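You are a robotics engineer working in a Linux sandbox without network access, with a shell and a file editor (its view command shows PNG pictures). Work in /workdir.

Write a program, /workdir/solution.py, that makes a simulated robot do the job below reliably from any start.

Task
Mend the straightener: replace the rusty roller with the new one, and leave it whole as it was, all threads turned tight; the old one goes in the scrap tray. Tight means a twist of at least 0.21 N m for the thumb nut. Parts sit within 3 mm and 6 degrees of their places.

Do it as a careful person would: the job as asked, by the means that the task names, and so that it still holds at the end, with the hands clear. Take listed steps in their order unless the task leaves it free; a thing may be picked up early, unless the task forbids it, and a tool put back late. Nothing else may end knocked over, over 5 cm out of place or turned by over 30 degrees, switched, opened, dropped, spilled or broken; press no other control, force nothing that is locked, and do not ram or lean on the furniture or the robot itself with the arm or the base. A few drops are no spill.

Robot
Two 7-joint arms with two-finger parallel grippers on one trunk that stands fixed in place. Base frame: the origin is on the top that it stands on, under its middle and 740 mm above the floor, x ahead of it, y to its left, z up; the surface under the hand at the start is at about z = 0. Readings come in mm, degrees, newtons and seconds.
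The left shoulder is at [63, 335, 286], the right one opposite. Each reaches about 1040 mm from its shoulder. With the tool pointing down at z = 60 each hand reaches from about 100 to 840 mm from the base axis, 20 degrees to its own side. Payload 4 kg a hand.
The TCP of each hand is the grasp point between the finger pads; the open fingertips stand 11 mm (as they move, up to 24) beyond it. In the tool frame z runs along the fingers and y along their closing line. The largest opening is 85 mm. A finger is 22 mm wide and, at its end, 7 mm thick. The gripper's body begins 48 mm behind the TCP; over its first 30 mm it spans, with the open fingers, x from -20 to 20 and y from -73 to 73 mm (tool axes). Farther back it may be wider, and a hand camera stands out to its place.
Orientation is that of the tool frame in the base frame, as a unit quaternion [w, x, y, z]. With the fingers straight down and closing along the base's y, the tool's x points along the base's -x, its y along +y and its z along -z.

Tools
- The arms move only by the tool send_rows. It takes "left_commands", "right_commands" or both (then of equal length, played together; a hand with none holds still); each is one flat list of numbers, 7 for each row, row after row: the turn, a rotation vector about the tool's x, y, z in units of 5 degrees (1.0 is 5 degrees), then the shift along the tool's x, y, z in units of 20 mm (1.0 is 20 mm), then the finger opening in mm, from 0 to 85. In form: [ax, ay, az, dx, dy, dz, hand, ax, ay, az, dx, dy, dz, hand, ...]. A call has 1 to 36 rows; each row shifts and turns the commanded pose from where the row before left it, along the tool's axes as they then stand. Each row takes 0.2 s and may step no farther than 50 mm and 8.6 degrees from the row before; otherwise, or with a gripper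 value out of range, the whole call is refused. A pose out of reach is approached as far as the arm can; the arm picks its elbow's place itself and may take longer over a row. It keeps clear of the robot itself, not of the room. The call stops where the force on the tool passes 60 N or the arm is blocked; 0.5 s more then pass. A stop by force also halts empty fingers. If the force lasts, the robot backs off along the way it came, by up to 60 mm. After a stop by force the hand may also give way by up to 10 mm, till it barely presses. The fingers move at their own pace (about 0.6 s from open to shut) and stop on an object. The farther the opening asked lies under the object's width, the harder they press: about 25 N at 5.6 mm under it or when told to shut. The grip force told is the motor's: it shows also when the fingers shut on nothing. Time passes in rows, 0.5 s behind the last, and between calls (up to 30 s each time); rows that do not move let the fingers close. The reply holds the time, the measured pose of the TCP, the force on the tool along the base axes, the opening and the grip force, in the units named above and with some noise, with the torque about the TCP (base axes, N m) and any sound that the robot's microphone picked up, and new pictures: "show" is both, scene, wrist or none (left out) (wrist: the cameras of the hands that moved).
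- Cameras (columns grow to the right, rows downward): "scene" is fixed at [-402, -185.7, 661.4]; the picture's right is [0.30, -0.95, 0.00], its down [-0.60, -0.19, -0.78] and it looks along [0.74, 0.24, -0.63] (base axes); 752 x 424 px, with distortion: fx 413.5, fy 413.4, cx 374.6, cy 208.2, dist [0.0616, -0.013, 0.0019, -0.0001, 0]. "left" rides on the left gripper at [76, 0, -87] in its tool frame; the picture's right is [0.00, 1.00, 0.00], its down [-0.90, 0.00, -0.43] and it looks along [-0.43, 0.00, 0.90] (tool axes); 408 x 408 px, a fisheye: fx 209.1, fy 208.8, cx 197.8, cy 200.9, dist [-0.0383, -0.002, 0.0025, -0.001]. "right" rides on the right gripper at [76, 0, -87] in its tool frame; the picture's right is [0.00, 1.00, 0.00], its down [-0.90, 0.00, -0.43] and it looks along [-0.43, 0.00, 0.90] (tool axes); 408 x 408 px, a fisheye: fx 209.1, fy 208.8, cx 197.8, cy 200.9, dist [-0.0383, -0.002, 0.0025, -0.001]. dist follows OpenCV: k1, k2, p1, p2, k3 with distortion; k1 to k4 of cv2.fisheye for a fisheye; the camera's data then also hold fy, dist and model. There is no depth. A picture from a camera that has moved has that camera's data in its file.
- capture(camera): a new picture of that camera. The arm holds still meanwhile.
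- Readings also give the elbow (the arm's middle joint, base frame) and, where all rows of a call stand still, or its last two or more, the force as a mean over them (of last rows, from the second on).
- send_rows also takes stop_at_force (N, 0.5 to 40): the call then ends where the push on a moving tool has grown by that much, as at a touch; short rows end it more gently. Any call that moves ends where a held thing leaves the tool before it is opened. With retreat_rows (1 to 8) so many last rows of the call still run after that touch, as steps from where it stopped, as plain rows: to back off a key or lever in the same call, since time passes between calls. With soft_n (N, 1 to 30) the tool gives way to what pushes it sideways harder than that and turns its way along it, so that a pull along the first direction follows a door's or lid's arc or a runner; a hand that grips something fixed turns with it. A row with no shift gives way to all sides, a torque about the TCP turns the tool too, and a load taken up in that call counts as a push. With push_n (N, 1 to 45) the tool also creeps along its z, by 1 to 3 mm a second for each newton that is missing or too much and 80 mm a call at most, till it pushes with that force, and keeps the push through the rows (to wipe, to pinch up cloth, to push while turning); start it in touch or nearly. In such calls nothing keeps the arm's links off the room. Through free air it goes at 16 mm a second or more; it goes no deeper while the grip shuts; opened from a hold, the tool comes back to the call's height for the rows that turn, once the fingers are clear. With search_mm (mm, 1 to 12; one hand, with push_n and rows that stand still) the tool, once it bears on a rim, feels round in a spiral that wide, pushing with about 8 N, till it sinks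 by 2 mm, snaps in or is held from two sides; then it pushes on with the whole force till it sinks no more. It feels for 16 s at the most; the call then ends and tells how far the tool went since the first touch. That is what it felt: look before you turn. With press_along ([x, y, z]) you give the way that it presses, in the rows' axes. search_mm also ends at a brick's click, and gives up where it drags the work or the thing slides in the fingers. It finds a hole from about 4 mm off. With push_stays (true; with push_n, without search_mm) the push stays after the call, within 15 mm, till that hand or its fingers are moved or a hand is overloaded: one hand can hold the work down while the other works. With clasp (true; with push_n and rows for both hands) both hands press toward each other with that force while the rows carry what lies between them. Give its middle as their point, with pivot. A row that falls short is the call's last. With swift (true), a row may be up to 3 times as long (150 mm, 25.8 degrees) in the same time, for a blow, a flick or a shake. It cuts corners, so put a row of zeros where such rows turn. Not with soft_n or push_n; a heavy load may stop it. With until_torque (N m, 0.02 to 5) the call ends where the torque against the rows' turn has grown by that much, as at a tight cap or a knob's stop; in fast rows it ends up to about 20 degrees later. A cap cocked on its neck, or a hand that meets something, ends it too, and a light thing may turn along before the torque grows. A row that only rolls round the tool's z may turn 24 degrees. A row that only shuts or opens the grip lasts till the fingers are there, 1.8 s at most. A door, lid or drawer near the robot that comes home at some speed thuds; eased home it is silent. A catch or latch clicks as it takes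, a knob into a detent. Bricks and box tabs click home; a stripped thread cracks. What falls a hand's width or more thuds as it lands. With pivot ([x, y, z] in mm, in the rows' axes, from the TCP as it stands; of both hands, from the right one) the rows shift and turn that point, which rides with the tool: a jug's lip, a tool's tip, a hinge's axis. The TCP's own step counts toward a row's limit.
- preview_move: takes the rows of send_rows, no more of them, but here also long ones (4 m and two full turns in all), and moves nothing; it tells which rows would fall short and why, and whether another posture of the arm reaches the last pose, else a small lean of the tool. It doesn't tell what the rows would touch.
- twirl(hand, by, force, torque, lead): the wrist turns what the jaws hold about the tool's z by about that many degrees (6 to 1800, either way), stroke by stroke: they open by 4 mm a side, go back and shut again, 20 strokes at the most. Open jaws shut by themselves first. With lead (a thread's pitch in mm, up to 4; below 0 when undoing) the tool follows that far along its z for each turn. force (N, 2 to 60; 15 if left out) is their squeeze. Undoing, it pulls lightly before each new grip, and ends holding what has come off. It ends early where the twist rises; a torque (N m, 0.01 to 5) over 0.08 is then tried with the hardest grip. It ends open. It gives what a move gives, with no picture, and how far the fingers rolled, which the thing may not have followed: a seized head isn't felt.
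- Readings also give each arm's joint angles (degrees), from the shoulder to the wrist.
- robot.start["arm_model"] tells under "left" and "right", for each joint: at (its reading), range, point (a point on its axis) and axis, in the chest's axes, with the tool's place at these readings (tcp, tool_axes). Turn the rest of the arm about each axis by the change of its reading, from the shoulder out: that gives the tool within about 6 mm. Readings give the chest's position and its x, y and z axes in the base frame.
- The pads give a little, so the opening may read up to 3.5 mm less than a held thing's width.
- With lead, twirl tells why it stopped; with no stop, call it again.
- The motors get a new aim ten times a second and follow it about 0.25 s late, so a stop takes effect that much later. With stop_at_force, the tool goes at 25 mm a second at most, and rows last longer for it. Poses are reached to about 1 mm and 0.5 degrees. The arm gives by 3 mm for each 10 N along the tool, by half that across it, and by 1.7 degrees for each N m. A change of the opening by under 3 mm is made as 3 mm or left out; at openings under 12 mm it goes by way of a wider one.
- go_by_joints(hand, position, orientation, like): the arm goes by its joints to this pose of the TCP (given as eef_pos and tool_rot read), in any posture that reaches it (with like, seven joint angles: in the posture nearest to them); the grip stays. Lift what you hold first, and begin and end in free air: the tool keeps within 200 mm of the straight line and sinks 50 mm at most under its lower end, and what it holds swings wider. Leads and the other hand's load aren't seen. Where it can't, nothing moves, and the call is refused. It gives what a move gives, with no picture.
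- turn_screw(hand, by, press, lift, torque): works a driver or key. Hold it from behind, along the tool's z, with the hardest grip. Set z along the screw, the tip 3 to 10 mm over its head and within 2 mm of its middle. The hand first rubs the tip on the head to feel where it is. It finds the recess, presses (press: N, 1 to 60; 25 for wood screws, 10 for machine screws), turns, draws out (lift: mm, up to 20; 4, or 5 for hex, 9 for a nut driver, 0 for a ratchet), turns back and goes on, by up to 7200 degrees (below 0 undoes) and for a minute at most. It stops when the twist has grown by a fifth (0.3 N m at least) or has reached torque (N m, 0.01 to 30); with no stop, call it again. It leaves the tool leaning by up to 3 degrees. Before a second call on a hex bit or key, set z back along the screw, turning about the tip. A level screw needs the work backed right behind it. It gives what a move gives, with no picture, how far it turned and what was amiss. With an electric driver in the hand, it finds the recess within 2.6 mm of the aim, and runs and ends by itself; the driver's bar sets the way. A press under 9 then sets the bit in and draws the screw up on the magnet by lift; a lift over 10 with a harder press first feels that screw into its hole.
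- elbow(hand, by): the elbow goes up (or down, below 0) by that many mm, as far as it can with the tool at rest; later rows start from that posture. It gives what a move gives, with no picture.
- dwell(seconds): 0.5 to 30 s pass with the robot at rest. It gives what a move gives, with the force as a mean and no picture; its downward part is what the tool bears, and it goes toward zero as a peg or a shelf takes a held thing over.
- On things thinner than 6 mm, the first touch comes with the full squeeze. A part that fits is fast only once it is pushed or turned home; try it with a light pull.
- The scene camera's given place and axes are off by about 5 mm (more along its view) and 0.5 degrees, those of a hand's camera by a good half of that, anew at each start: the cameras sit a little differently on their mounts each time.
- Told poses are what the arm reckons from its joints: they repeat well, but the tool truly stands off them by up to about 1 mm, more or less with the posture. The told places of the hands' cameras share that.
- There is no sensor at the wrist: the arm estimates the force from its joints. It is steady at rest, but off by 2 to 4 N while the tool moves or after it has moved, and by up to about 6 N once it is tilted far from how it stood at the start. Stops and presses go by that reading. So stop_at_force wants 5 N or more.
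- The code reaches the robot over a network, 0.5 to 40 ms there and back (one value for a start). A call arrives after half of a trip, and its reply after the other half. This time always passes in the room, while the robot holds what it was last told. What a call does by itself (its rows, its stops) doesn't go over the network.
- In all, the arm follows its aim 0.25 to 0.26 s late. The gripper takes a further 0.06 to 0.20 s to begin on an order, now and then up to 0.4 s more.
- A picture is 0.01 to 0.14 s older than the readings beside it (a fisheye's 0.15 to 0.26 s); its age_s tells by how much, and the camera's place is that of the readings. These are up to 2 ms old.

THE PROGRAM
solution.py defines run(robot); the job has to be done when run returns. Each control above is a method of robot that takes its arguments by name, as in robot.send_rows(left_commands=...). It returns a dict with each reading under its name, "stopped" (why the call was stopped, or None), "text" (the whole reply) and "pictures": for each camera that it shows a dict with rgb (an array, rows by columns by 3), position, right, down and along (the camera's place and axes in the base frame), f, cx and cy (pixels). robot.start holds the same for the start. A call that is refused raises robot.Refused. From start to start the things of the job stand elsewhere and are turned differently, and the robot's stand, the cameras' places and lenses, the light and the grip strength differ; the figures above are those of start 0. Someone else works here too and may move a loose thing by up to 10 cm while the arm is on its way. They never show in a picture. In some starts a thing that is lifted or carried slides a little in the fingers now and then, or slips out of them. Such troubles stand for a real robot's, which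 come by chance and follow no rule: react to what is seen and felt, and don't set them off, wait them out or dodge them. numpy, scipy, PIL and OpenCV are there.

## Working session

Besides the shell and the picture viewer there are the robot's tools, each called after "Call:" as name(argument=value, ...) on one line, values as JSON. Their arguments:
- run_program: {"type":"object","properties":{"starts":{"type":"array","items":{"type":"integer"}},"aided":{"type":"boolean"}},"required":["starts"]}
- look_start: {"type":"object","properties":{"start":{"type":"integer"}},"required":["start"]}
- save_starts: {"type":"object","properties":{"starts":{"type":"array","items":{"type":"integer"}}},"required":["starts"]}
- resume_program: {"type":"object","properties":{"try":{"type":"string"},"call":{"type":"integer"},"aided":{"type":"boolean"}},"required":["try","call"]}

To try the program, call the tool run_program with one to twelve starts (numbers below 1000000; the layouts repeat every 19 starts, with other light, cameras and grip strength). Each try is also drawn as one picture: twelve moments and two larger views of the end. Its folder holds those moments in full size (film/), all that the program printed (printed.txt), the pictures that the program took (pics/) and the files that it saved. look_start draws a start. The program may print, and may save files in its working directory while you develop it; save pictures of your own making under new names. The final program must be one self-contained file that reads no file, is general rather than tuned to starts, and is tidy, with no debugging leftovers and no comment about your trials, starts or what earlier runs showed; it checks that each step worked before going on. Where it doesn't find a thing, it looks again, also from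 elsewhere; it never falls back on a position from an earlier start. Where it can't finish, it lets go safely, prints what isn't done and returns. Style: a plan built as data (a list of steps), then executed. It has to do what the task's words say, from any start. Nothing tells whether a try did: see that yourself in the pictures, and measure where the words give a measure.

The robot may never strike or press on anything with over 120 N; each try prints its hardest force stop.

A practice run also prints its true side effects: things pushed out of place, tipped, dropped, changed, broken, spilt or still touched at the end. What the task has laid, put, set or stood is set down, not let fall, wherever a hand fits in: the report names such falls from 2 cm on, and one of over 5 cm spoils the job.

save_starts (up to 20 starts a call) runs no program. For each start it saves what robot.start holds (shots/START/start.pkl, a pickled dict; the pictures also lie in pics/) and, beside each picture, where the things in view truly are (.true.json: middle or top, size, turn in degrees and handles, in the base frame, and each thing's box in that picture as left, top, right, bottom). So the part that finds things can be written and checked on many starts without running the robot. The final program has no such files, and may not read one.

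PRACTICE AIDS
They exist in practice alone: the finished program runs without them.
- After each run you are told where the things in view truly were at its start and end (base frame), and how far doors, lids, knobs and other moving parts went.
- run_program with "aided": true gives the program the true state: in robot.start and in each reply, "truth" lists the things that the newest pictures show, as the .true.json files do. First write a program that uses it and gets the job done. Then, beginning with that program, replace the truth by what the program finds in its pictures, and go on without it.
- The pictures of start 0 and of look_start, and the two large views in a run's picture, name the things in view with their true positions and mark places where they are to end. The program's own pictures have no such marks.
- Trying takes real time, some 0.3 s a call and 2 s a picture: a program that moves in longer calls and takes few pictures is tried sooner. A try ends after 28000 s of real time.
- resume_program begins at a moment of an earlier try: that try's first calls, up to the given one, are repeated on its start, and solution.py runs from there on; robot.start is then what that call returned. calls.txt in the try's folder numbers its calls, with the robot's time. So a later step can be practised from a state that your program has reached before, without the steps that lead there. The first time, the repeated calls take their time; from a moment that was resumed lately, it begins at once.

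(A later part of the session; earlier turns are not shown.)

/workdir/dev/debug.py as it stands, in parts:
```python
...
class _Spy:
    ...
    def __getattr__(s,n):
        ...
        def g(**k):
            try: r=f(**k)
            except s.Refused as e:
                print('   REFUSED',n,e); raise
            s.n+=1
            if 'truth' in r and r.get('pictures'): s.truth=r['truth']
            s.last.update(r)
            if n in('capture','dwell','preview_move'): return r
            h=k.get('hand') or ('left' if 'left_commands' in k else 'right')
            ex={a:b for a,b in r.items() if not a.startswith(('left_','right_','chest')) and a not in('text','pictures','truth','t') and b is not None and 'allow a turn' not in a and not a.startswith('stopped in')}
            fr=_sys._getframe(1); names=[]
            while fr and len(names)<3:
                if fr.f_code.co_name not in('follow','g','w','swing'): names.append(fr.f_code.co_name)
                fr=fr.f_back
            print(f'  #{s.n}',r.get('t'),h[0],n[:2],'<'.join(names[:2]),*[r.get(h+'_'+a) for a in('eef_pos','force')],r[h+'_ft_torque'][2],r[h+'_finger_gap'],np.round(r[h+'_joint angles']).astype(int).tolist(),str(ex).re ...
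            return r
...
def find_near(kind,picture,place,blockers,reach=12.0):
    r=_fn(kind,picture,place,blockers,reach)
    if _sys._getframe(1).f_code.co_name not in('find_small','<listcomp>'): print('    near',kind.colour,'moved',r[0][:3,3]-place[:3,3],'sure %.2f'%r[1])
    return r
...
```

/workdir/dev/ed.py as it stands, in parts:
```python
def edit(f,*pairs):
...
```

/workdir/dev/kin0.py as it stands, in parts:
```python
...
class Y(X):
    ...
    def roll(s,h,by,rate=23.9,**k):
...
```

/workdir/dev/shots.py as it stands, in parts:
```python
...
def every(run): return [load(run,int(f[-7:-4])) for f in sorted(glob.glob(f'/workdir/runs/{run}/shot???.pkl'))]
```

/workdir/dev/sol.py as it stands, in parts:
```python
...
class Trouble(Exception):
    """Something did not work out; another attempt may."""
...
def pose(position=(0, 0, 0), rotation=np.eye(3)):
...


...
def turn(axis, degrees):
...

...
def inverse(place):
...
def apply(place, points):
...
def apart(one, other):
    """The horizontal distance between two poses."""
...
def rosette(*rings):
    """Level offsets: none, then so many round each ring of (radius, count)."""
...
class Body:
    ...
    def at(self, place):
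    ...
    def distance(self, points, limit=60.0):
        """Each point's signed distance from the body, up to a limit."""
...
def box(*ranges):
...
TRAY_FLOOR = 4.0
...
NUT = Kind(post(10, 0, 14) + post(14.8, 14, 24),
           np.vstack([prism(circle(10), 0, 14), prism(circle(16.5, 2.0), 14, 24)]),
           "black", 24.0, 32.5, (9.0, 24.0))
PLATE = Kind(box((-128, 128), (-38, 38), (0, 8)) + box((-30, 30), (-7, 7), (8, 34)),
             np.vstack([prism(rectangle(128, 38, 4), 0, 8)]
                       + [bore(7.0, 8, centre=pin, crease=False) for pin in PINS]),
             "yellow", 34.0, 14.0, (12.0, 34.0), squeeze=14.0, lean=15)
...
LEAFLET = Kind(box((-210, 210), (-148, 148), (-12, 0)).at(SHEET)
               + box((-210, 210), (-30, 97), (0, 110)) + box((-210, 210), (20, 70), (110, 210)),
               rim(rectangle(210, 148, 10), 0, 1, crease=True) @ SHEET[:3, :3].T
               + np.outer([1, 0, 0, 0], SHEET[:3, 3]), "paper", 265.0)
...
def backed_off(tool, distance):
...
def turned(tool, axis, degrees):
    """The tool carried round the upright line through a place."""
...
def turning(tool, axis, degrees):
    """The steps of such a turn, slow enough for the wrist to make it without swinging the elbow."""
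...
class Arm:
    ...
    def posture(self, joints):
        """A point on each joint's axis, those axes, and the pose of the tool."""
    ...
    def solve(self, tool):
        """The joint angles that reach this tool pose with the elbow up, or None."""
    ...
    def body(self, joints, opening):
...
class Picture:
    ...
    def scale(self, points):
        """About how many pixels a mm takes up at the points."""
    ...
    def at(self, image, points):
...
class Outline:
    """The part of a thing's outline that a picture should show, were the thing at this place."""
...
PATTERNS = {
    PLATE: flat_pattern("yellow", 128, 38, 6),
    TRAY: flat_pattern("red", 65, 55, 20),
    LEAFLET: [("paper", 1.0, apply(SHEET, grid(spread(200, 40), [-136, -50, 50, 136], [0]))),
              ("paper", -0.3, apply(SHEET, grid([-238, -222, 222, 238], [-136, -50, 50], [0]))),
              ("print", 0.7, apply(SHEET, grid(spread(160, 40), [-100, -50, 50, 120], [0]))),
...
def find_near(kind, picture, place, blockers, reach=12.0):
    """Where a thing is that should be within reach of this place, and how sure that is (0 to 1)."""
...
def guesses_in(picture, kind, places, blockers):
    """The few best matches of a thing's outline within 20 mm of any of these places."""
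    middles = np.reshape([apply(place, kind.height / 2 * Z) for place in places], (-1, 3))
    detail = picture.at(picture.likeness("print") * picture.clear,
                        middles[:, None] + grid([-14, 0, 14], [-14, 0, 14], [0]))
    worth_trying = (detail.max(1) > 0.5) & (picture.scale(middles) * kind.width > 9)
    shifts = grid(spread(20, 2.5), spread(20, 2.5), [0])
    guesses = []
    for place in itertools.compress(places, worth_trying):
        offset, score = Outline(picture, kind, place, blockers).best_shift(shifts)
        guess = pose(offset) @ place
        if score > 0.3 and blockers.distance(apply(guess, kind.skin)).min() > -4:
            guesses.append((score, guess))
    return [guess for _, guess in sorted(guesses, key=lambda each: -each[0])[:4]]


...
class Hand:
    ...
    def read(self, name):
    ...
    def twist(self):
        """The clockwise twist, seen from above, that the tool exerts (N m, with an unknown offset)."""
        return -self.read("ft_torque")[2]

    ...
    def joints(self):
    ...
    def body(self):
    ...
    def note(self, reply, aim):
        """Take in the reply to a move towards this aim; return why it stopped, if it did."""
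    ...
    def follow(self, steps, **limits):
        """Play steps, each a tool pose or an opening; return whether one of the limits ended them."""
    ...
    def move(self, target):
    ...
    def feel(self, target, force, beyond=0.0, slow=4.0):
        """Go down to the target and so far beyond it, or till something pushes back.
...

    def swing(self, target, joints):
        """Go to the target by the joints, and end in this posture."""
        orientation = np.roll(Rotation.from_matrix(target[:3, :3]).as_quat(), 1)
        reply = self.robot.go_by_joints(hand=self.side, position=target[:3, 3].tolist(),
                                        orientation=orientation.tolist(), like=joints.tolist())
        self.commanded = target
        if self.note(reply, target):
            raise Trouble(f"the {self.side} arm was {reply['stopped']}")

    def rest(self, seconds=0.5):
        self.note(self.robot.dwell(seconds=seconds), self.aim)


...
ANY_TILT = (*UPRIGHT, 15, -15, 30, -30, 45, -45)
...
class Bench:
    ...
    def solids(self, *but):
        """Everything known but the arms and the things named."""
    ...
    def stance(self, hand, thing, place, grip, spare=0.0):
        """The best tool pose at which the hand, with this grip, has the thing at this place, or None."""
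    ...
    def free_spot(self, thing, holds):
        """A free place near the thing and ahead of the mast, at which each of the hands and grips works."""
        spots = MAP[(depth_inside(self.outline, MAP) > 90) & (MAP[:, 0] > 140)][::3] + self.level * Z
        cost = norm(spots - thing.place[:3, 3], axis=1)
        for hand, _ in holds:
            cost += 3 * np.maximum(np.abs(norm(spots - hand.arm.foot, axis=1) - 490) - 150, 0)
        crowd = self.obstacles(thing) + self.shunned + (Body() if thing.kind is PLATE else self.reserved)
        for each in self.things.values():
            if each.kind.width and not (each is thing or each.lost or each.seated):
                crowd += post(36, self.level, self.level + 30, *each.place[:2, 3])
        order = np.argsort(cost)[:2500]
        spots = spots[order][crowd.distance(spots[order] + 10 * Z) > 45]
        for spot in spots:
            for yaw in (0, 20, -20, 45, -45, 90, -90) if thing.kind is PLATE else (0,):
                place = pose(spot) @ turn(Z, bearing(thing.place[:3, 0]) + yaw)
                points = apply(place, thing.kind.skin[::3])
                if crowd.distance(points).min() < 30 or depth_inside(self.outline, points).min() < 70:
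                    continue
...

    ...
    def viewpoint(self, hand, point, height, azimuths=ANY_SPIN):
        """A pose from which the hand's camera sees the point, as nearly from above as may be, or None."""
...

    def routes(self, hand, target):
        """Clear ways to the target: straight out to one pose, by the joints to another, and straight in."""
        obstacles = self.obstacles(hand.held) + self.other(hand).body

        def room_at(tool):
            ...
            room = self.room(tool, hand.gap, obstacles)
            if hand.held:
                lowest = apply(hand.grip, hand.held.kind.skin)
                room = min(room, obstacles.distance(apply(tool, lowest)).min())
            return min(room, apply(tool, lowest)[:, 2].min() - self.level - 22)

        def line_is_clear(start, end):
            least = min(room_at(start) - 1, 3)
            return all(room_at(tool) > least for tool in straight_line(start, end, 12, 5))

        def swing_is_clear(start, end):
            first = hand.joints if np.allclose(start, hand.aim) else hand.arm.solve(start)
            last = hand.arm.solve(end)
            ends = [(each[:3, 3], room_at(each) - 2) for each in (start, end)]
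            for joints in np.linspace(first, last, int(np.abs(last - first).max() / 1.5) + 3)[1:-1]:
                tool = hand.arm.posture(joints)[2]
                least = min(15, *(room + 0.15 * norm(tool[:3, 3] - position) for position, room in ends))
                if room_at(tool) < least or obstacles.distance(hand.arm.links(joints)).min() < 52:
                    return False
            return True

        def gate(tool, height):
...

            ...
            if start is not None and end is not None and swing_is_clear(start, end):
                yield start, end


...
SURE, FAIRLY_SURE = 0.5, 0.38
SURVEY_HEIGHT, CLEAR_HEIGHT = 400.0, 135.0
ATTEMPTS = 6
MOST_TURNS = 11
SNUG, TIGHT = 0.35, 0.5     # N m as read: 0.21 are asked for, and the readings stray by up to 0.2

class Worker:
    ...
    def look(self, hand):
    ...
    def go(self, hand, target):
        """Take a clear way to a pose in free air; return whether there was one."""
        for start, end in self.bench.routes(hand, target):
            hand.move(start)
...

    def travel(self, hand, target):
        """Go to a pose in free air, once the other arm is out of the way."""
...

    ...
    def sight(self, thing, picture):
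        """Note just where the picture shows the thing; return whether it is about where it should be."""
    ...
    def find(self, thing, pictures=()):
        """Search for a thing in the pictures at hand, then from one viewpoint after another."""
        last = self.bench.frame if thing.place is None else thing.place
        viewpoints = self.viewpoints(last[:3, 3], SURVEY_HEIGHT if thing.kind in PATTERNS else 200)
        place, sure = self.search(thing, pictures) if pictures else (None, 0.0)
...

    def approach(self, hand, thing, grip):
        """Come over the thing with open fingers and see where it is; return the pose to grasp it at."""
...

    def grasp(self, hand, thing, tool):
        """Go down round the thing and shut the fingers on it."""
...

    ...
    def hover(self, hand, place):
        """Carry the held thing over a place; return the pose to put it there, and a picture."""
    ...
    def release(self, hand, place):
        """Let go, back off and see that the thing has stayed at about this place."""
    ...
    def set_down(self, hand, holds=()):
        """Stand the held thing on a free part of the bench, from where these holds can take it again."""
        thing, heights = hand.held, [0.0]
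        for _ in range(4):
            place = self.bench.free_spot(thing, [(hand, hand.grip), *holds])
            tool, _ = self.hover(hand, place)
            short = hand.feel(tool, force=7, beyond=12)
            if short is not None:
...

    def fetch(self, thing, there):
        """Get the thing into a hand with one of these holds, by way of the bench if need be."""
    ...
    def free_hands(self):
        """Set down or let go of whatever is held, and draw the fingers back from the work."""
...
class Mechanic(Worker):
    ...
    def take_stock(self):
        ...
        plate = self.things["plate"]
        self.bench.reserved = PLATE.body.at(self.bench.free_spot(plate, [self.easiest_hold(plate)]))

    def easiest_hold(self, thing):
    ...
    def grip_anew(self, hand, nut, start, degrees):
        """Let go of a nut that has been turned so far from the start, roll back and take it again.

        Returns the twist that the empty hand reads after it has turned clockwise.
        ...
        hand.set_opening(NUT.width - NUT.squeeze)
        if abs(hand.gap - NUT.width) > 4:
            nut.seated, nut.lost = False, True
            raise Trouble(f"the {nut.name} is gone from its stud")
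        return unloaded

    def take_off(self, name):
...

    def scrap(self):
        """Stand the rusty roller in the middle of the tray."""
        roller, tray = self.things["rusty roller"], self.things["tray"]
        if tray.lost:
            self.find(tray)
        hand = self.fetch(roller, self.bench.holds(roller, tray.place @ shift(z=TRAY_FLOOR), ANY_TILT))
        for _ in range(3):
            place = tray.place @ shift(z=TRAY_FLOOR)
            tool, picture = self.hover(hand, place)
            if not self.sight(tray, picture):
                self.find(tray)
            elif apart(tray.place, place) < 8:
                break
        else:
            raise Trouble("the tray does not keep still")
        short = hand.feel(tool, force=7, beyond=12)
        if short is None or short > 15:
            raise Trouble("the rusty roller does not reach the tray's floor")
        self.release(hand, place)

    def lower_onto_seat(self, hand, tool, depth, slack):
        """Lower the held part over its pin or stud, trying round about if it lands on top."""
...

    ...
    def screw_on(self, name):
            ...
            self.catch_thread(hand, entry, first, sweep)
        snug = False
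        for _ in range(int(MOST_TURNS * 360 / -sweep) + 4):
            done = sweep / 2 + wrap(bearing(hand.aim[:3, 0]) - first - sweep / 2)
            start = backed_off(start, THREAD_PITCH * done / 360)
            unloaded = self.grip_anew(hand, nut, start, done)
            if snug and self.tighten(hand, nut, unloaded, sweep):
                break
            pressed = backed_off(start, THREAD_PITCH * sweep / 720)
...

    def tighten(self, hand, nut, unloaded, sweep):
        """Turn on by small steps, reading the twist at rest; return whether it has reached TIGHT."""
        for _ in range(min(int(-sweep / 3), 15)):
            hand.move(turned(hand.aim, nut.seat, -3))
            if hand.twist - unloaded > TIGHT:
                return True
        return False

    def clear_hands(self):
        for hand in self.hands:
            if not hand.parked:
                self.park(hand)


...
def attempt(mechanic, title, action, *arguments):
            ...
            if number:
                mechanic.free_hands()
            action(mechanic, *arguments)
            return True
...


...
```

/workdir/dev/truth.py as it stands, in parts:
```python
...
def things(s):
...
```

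Call:
resume_program(try="018_start5", call=244)

```text
start 5: the program ran to its end; ended at 575 s after 5 calls; force stops 0; side effects: st rusty is still touched; picture: runs/020_start5/film.png
truly, at the start (base frame, mm): roller middle [561.0, 70.0, 25.0], turned -170.0 degrees; roller middle [488.0, 57.0, 25.0], turned -170.0 degrees; roller middle [415.0, 43.0, 25.0], turned -170.0 degrees; roller middle [249.0, -97.0, 5.0], turned 172.0 degrees; roller middle [443.0, 93.0, 25.0], turned -170.0 degrees; bridge plate middle [484.0, 78.0, 67.0], turned -170.0 degrees; black washer middle [590.0, 120.0, 61.0], turned -170.0 degrees; black washer middle [370.0, 80.0, 61.0], turned -170.0 degrees; thumb nut middle [590.0, 120.0, 78.0], turned -163.0 degrees; thumb nut middle [370.0, 80.0, 77.0], turned -170.0 degrees; rusty roller middle [516.0, 107.0, 25.0], turned -170.0 degrees; scrap top [856.0, 185.0, -6.0], turned -172.0 degrees; leaflet middle [485.0, -214.0, 123.0], turned -166.0 degrees
truly, at the end (base frame, mm): roller middle [561.0, 70.0, 25.0], turned -170.0 degrees; bronze collar middle [561.0, 70.0, 45.0], turned -170.0 degrees; roller middle [488.0, 57.0, 25.0], turned -170.0 degrees; bronze collar middle [488.0, 57.0, 45.0], turned -170.0 degrees; roller middle [415.0, 43.0, 25.0], turned -170.0 degrees; bronze collar middle [415.0, 43.0, 45.0], turned -170.0 degrees; roller middle [249.0, -97.0, 5.0], turned 172.0 degrees; bronze collar middle [488.0, -16.0, -5.0], turned 116.0 degrees; roller middle [443.0, 93.0, 25.0], turned -170.0 degrees; bronze collar middle [443.0, 93.0, 45.0], turned -170.0 degrees; bridge plate middle [440.0, 184.0, 7.0], turned -170.0 degrees; black washer middle [591.0, -8.0, -7.0], turned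 145.0 degrees; black washer middle [337.0, -32.0, -7.0], turned 145.0 degrees; thumb nut middle [673.0, 160.0, 4.0], turned 107.0 degrees; thumb nut middle [233.0, 14.0, 4.0], turned 106.0 degrees; rusty roller middle [708.0, 265.0, 72.0], turned -145.0 degrees
[ 13.  67.  -0.  28.   5.  71. 159.] [  1.  73.   0.  21.  -9.  98. -38.]
refused [  1.  73.   0.  21.  -9.  98. -38.] [712. 267.  90.]
refused [ 7. 70. -0. 24. -2. 85. 61.] [768. 230.  97.]
ok [ 10.  68.   1.  26.   0.  78. 110.] [796. 208. 107.] 566.3
ok [ 7. 70.  2. 24. -4. 85. 61.] [768. 231.  97.] 569.5
ok [  1.  73.  -0.  21.  -9.  98. -38.] [711. 268.  91.] 575.2
```

Call:
resume_program(try="018_start16", call=269)

```text
start 16: the program crashed; ended at 602 s after 1 calls; force stops 0; side effects: none; picture: runs/021_start16/film.png
truly, at the start (base frame, mm): roller middle [181.0, 24.0, 32.0], turned -39.0 degrees; roller middle [239.0, -22.0, 32.0], turned -39.0 degrees; roller middle [296.0, -68.0, 32.0], turned -39.0 degrees; roller middle [104.0, -119.0, 12.0], turned 179.0 degrees; roller middle [240.0, -79.0, 32.0], turned -39.0 degrees; bridge plate middle [225.0, -39.0, 74.0], turned -39.0 degrees; black washer middle [124.0, 14.0, 67.0], turned -39.0 degrees; black washer middle [299.0, -126.0, 67.0], turned -39.0 degrees; thumb nut middle [124.0, 14.0, 84.0], turned -37.0 degrees; thumb nut middle [299.0, -126.0, 83.0], turned -39.0 degrees; rusty roller middle [182.0, -33.0, 32.0], turned -39.0 degrees; scrap top [24.0, 189.0, 1.0], turned -40.0 degrees; leaflet middle [424.0, 106.0, 129.0], turned -57.0 degrees
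truly, at the end (base frame, mm): roller middle [181.0, 24.0, 32.0], turned -39.0 degrees; roller middle [239.0, -22.0, 32.0], turned -39.0 degrees; roller middle [296.0, -68.0, 32.0], turned -39.0 degrees; bronze collar middle [296.0, -68.0, 51.0], turned -39.0 degrees; roller middle [104.0, -119.0, 12.0], turned 179.0 degrees; bridge plate middle [440.0, -272.0, 14.0], turned 51.0 degrees; black washer middle [200.0, -279.0, -1.0], turned -114.0 degrees; black washer middle [281.0, -312.0, -1.0], turned -54.0 degrees; thumb nut middle [264.0, 56.0, 10.0], turned 171.0 degrees; thumb nut middle [401.0, -160.0, 10.0], turned -87.0 degrees; rusty roller middle [30.0, 184.0, 16.0], turned 18.0 degrees; scrap top [24.0, 189.0, 1.0], turned -40.0 degrees; scrap tray middle [24.0, 189.0, 14.0], turned -40.0 degrees; leaflet middle [424.0, 106.0, 129.0], turned -57.0 degrees
Traceback (most recent call last):
  File "solution.py", line 1654, in run
    if right: h.opening=54; h.move(backed_off(h.aim,160))
                            ~~~~~~^^^^^^^^^^^^^^^^^^^^^^^
  File "solution.py", line 833, in move
    self.follow(straight_line(self.aim, target, 30, 8))
    ~~~~~~~~~~~^^^^^^^^^^^^^^^^^^^^^^^^^^^^^^^^^^^^^^^^
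  File "solution.py", line 824, in follow
    stopped = self.note(self.robot.send_rows(**commands, **limits), aim)
  File "solution.py", line 805, in note
    raise Trouble(f"the {self.side} arm fell short of its aim")
<run_path>.Trouble: the right arm fell short of its aim
```

```bash
cd /workdir/dev && cat > e.py <<'E'
from ed import edit
edit('40_finding.py',
('if score > 0.3 and blockers.distance(apply(guess, kind.skin)).min() > -4:','core = 0.6 * kind.skin + 0.2 * kind.height * Z\n        if score > 0.3 and blockers.distance(apply(guess, core)).min() > 0:'))
edit('50_hand.py',
('return -self.read("ft_torque")[2]','return self.read("ft_torque")[2]'),
('    def swing(','    def rest(','''    def swing(self, target, joints, splits=3):
        """Go to the target by the joints and end in this posture, in shorter legs if the robot refuses."""
        orientation = np.roll(Rotation.from_matrix(target[:3, :3]).as_quat(), 1)
        try:
            reply = self.robot.go_by_joints(hand=self.side, position=target[:3, 3].tolist(),
                                            orientation=orientation.tolist(), like=joints.tolist())
        except self.robot.Refused:
            if splits:
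                halfway = (self.joints + joints) / 2
                self.swing(self.arm.posture(halfway)[2], halfway, splits - 1)
                self.swing(target, joints, splits - 1)
            else:
                self.move(target)
        else:
            self.commanded = target
            if self.note(reply, target):
                raise Trouble(f"the {self.side} arm was {reply['stopped']}")

'''))
edit('60_bench.py',
('''        for each in self.things.values():
            if each.kind.width and''','''        crowd += box((-230, 230), (0, 500), (0, 100)).at(self.things["leaflet"].place)
        for each in self.things.values():
            if each.kind.width and'''),
('''    def routes(self, hand, target):
        """Clear ways to the target: straight out to one pose, by the joints to another, and straight in."""''',
'''    def route(self, hand, target):
        """A clear way to the target, or None: straight out to one pose, by the joints to another, and straight in."""'''),
('''                yield start, end
''','''                return start, end
        return None
'''))
edit('70_job.py',
('''        for start, end in self.bench.routes(hand, target):''','    def travel(','''        route = self.bench.route(hand, target)
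        if route:
            start, end = route
            hand.move(start)
            hand.swing(end, hand.arm.solve(end))
            hand.move(target)
        return bool(route)

'''),
('''        self.bench.reserved = PLATE.body.at(self.bench.free_spot(plate, [self.easiest_hold(plate)]))''',
'''        spot = self.bench.free_spot(plate, [self.easiest_hold(plate)])
        self.bench.reserved = box((-153, 153), (-63, 63), (0, 30)).at(spot)'''),
('    def approach(','    def grasp(','''    def notice_moves(self, picture):
        """Find anew the loose things that the picture should show and doesn't; return whether there were any."""
        held, gone = [hand.held for hand in self.hands], []
        for thing in self.things.values():
            if thing.lost or thing.seated or thing in held or thing.kind is LEAFLET:
                continue
            blockers = sum((each.kind.body.at(each.place) for each in gone), self.bench.solids(thing))
            if (picture.scale(thing.place[:3, 3]) > 0.55
                    and Outline(picture, thing.kind, thing.place, blockers).share > 0.7
                    and find_near(thing.kind, picture, thing.place, blockers, 8.0)[1] < 0.3):
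                thing.lost = True
                gone.append(thing)
        for thing in gone:
            self.find(thing, [picture])
        return bool(gone)

    def approach(self, hand, thing, grip):
        """Come over the thing with open fingers and see where it is; return the pose to grasp it at."""
        for number in range(4):
            believed = thing.place
            tool = self.bench.stance(hand, thing, believed, grip)
            if tool is None:
                raise Trouble(f"the {thing.name} is out of the hand's reach")
            self.travel(hand, backed_off(tool, thing.kind.lift))
            picture = self.look(hand)
            if not self.sight(thing, picture):
                self.find(thing, [picture])
            elif apart(believed, thing.place) < 6 and (number or not self.notice_moves(picture)):
                if thing.kind is PLATE:
                    return thing.place @ inverse(grip)
                return pose(thing.place[:3, 3] - believed[:3, 3]) @ tool
        raise Trouble(f"the {thing.name} does not keep still")

'''),
('''        for _ in range(4):
            place = self.bench.free_spot(thing, [(hand, hand.grip), *holds])
            tool, _ = self.hover(hand, place)
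''','''        for number in range(5):
            place = self.bench.free_spot(thing, [(hand, hand.grip), *holds])
            tool, picture = self.hover(hand, place)
            if not number and self.notice_moves(picture):
                continue
'''),
('''            if hand.held:
                self.set_down(hand)

''','''            if hand.held:
                self.set_down(hand)

    def recover(self):
        """After a trouble: free the hands, look at the place from above, and find whatever is missing."""
        self.free_hands()
        if self.things["leaflet"].lost:
            return
        pictures = []
        for hand in self.hands:
            tool = None if hand.parked else self.bench.viewpoint(hand, hand.aim[:3, 3], SEARCH_HEIGHT)
            if tool is not None:
                self.travel(hand, tool)
                pictures.append(self.look(hand))
                self.notice_moves(pictures[-1])
        for thing in self.things.values():
            if thing.lost and thing.place is not None:
                self.find(thing, pictures)

'''),
('SURVEY_HEIGHT, CLEAR_HEIGHT = 400.0, 135.0','SURVEY_HEIGHT, SEARCH_HEIGHT, CLEAR_HEIGHT = 400.0, 190.0, 135.0'),
('in PATTERNS else 200)','in PATTERNS else SEARCH_HEIGHT)'),
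('                mechanic.free_hands()\n','                mechanic.recover()\n'),
('''        """Let go of a nut that has been turned so far from the start, roll back and take it again.
''','        if abs(hand.gap - NUT.width) > 4','''        """Let go of a nut that has been turned so far from the start, roll back and take it again."""
        end = turned(start, nut.seat, degrees)
        hand.follow([end, NUT.opening, *turning(end, nut.seat, -degrees), NUT.width - NUT.squeeze])
'''),
('        return unloaded\n',''),
('        snug = False\n','        snug, unloaded = False, [hand.twist]\n'),
('''            unloaded = self.grip_anew(hand, nut, start, done)
            if snug and self.tighten(hand, nut, unloaded, sweep):''','''            self.grip_anew(hand, nut, start, done)
            unloaded.append(hand.twist)
            if snug and self.tighten(hand, nut, np.median(unloaded), sweep):'''),
('    def tighten(','    def clear_hands','''    def tighten(self, hand, nut, unloaded, sweep):
        """Turn on by small steps, reading the twist at rest; return whether the nut is tight."""
        twists = [0.0, 0.0]
        for _ in range(min(int(-sweep / 3), 16)):
            hand.move(turned(hand.aim, nut.seat, -3))
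            twists = sorted([*twists, hand.twist - unloaded])[-3:]
            if np.mean(twists) > AMPLY_TIGHT:
                break
        return np.mean(twists) > TIGHT

'''),
('SNUG, TIGHT = 0.35, 0.5     # N m as read: 0.21 are asked for, and the readings stray by up to 0.2',
 'SNUG, TIGHT, AMPLY_TIGHT = 0.35, 0.4, 0.55  # N m as read: 0.21 are asked for, and readings stray by 0.1 or so'),
('    def scrap(','    def lower_onto','''    def scrap(self):
        """Stand the rusty roller in the tray."""
        bench, roller, tray = self.bench, self.things["rusty roller"], self.things["tray"]
        spots = [pose(offset + TRAY_FLOOR * Z) for offset in rosette((22, 8))]
        holds = (bench.holds(roller, tray.place @ spot, ANY_TILT) for spot in spots)
        hand = self.fetch(roller, next(filter(None, holds), {}))
        for _ in range(3):
            believed = tray.place
            reached = (spot for spot in spots if bench.stance(hand, roller, believed @ spot, hand.grip) is not None)
            place = believed @ next(reached, spots[0])
            tool, picture = self.hover(hand, place)
            if not self.sight(tray, picture):
                self.find(tray, [picture])
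            elif apart(tray.place, believed) < 6:
                short = hand.feel(tool, force=7, beyond=12)
                if short is None or short > 15:
                    raise Trouble("the rusty roller does not reach the tray's floor")
                return self.release(hand, place)
        raise Trouble("the tray does not keep still")

'''))
edit('/workdir/dev/debug.py',("not in('find_small','<listcomp>')","not in('find_small','<listcomp>') and (_sys._getframe(1).f_code.co_name!='notice_moves' or r[1]<.5)"),
("print('   REFUSED',n,e)","print('   REFUSED',n,e,np.round(k.get('position',0)),np.round(k.get('like',0)))"))
E
python3 e.py && ./build.sh sol.py && ./build.sh ../solution.py debug.py && cat > t.py <<'E'
from state import *
import collections
S=collections.defaultdict(list); E=collections.defaultdict(list); t0=time.time(); rng=np.random.default_rng(0)
for run in ('018_start0','018_start2','018_start5','018_start16','017_start7','017_start1'):
  for p in every(run):
    if not p.tag.startswith(('approach','measure_grip<hover')): continue
    b=p.b; held=[v[2] for v in p.d['hands'].values()]
    for t in b.things.values():
        if t.lost or t.seated or t.name in held: continue
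        bl=b.solids(t); sh=Outline(p,t.kind,t.place,bl).share
        if p.scale(t.place[:3,3])>.55 and sh>(.7 if t.kind is not LEAFLET else .3):
            q=find_near(t.kind,p,t.place,bl,8.)[1]; S[t.name.split()[-1]].append(q)
            if q<.4: print(run,p.n,t.name,round(sh,2),round(q,2))
            e=pose(apply(turn(Z,rng.uniform(0,360)),50*X))@t.place
            if Outline(p,t.kind,e,bl).share>.7 and bl.distance(e[None,:3,3])>30: E[t.name.split()[-1]].append(find_near(t.kind,p,e,bl,8.)[1])
for k in S: print(k,len(S[k]),np.percentile(S[k],[0,5,50]),'empty',np.percentile(E[k] or [0],[50,90,100]))
E
python3 t.py
```

```text
018_start0 56 second washer 0.8 0.09
018_start0 58 second washer 0.8 0.05
nut 73 [0.5  0.66 0.82] empty [0.12 0.22 0.27]
tray 17 [0.47 0.48 0.6 ] empty [0.25 0.37 0.38]
leaflet 22 [0.47 0.53 0.83] empty [0. 0. 0.]
washer 84 [0.05 0.72 0.9 ] empty [0.1  0.19 0.22]
roller 35 [0.65 0.71 0.88] empty [0.11 0.21 0.28]
collar 15 [0.84 0.84 0.93] empty [0.07 0.13 0.14]
plate 18 [0.44 0.72 0.87] empty [0.16 0.42 0.53]
```

```bash
cd /workdir/dev && ls && wc -l src/* && cat build.sh && cat debug.py
```

```text
a.txt
b.txt
build.sh
c1.py
c2.py
c3.py
cam.py
col.py
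debug.py
e.py
e1.py
e2.py
e3.py
e4.py
e5.py
e6.py
ed.py
f1.py
f2.py
f3.py
gm.py
kin0.py
lg.sh
m0.png
m12.png
m18.png
m6.png
maps.py
mast.py
mont.py
moved.py
probe.py
shots.py
show.py
sol.py
src
state.py
t.py
t2.py
truth.py
v.png
v1.py
v2.png
viz.py
x1.py
x2.py
xlib.py
  180 src/10_geometry.py
  143 src/20_things.py
   82 src/25_arm.py
  221 src/30_vision.py
  118 src/40_finding.py
  123 src/50_hand.py
  204 src/60_bench.py
  605 src/70_job.py
 1676 total
#!/bin/sh
# build.sh out [extra]
cd /workdir/dev; python3 - "$@" <<'P'
import sys,glob
open(sys.argv[1],'w').write('\n\n'.join(open(f).read() for f in sorted(glob.glob('src/*.py'))+sys.argv[2:]))
P
# ---- dev only
import pickle as _pk, time as _time, traceback as _tb, sys as _sys
np.set_printoptions(suppress=True,linewidth=220,precision=2)
_T0=_time.process_time()
class _Spy:
    def __init__(s,r): s._r=r; s.start=r.start; s.Refused=r.Refused; s.n=0; s.truth=r.start.get('truth'); s.last=dict(r.start)
    def __getattr__(s,n):
        f=getattr(s._r,n)
        def g(**k):
            try: r=f(**k)
            except s.Refused as e:
                print('   REFUSED',n,e,np.round(k.get('position',0)),np.round(k.get('like',0))); raise
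            s.n+=1
            if 'truth' in r and r.get('pictures'): s.truth=r['truth']
            s.last.update(r)
            if n in('capture','dwell','preview_move'): return r
            h=k.get('hand') or ('left' if 'left_commands' in k else 'right')
            ex={a:b for a,b in r.items() if not a.startswith(('left_','right_','chest')) and a not in('text','pictures','truth','t') and b is not None and 'allow a turn' not in a and not a.startswith('stopped in')}
            fr=_sys._getframe(1); names=[]
            while fr and len(names)<3:
                if fr.f_code.co_name not in('follow','g','w','swing'): names.append(fr.f_code.co_name)
                fr=fr.f_back
            print(f'  #{s.n}',r.get('t'),h[0],n[:2],'<'.join(names[:2]),*[r.get(h+'_'+a) for a in('eef_pos','force')],r[h+'_ft_torque'][2],r[h+'_finger_gap'],np.round(r[h+'_joint angles']).astype(int).tolist(),str(ex).replace("the force on the tool changed by as much as was asked; the commanded pose now lies on the row's line, as far along as the tool got",'touch').replace('the torque grew by the amount asked; the commanded pose is now the measured one','torque')[:330] if ex else '')
            return r
        return g
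_shots=[0]
def _wrap(cls,name,after):
    f=getattr(cls,name)
    def w(self,*a,**k):
        r=f(self,*a,**k); after(self,r,*a,**k); return r
    setattr(cls,name,w)
def _pic(self,p,camera):
    fr=_sys._getframe(2); names=[]
    while fr and len(names)<4:
        if fr.f_code.co_name not in('w','look'): names.append(fr.f_code.co_name)
        fr=fr.f_back
    p.n=_shots[0]; _shots[0]+=1
    d=dict(data=dict(p.lens),camera=camera,tag='<'.join(names),bench=p.bench,corr=inverse(p.told)@p.camera,robot=(p.robot.poses,p.robot.sizes),truth=self.robot.truth,frame=self.bench.frame,outline=self.bench.outline,stacks=self.bench.stacks,
           things={n:(t.place,t.lost,t.seated,t.seat) for n,t in self.things.items()},hands={h.side:(h.tool,h.gap,h.held and h.held.name,h.grip) for h in self.hands},call=self.robot.n,readings={k:v for k,v in self.hands[0].readings.items() if k.startswith(('left_','right_'))},reserved=(self.bench.reserved.poses,self.bench.reserved.sizes))
    _pk.dump(d,open(f'shot{p.n:03d}.pkl','wb')); print(f'  shot {p.n}',camera,d['tag'])
_wrap(Worker,'picture',_pic)
_NAMES={'nut':'thumb nut','washer':'black washer','plate':'bridge plate','tray':'scrap tray','new roller':'roller','rusty roller':'rusty roller','leaflet':'leaflet','collar':'collar'}
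def _true(self,thing):
    n=[v for k,v in _NAMES.items() if k in thing.name][0]
    T=[t for t in self.robot.truth or [] if t['name']==n or n=='collar' and n in t['name']]
    if not T or thing.place is None: return ''
    t=min(T,key=lambda t:norm(np.array(t['centre'][:2])-thing.place[:2,3]))
    return f"err {thing.place[:3,3]-[*t['centre'][:2],t['foot_top_z'][0]]} tilt {t.get('tilt')}"
_fn=find_near
def find_near(kind,picture,place,blockers,reach=12.0):
    r=_fn(kind,picture,place,blockers,reach)
    if _sys._getframe(1).f_code.co_name not in('find_small','<listcomp>') and (_sys._getframe(1).f_code.co_name!='notice_moves' or r[1]<.5): print('    near',kind.colour,'moved',r[0][:3,3]-place[:3,3],'sure %.2f'%r[1])
    return r
_fl=find_large
def find_large(kind,*a,**k):
    r=_fl(kind,*a,**k); print('    large',kind.colour,r[0][:3,3],round(bearing(r[0][:3,0]),1),'sure %.2f'%r[1]); return r
_wrap(Worker,'sight',lambda s,r,thing,*a,**k:print('    sight',thing.name,r,thing.place[:3,3],_true(s,thing)))
_wrap(Worker,'find',lambda s,r,thing,*a,**k:print('    found',thing.name,thing.place[:3,3],_true(s,thing)))
_wrap(Hand,'feel',lambda s,r,*a,**k:r is not None and print('    short %.2f'%r))
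_at=attempt
def attempt(m,title,action,*a):
    print('STEP',title); r=_at(m,title,action,*a); s=m
    if title.startswith('measure') and r: print('    frame',s.bench.frame[:3,3],round(bearing(s.bench.frame[:3,0]),1),_true(s,s.things['plate']),[(h.side[0],*map(int,s.bench.best_turner(h,s.things[n]))) for h in s.hands[:1] for n in('first nut','second nut')])
    return r
def _mg(s,r,hand,*a,**k):
    t=hand.held; t.place=hand.tool@hand.grip; print('    grip',t.name,hand.grip[:3,3],_true(s,t))
_wrap(Worker,'measure_grip',_mg)
_wrap(Mechanic,'sight_nut',lambda s,r,nut,*a:print('    nut',r[:3,3]-nut.seat[:3,3]))
_run=run
def run(robot):
    _pk.dump({k:v for k,v in robot.start.items() if k!='pictures'},open('start0.pkl','wb'))
    import io,contextlib
    with open('log.txt','w',buffering=1) as f, contextlib.redirect_stdout(f):
        try: _run(_Spy(robot))
        except Exception: print(_tb.format_exc())
    L=open('log.txt').read()
    for l in L.split('\n'):
        if l.startswith(('While','Not done','The stra','nut rise')): print(l[:130])
    if 'Traceback' in L: print(L[-500:])
    print('cpu',round(_time.process_time()-_T0,1))
```

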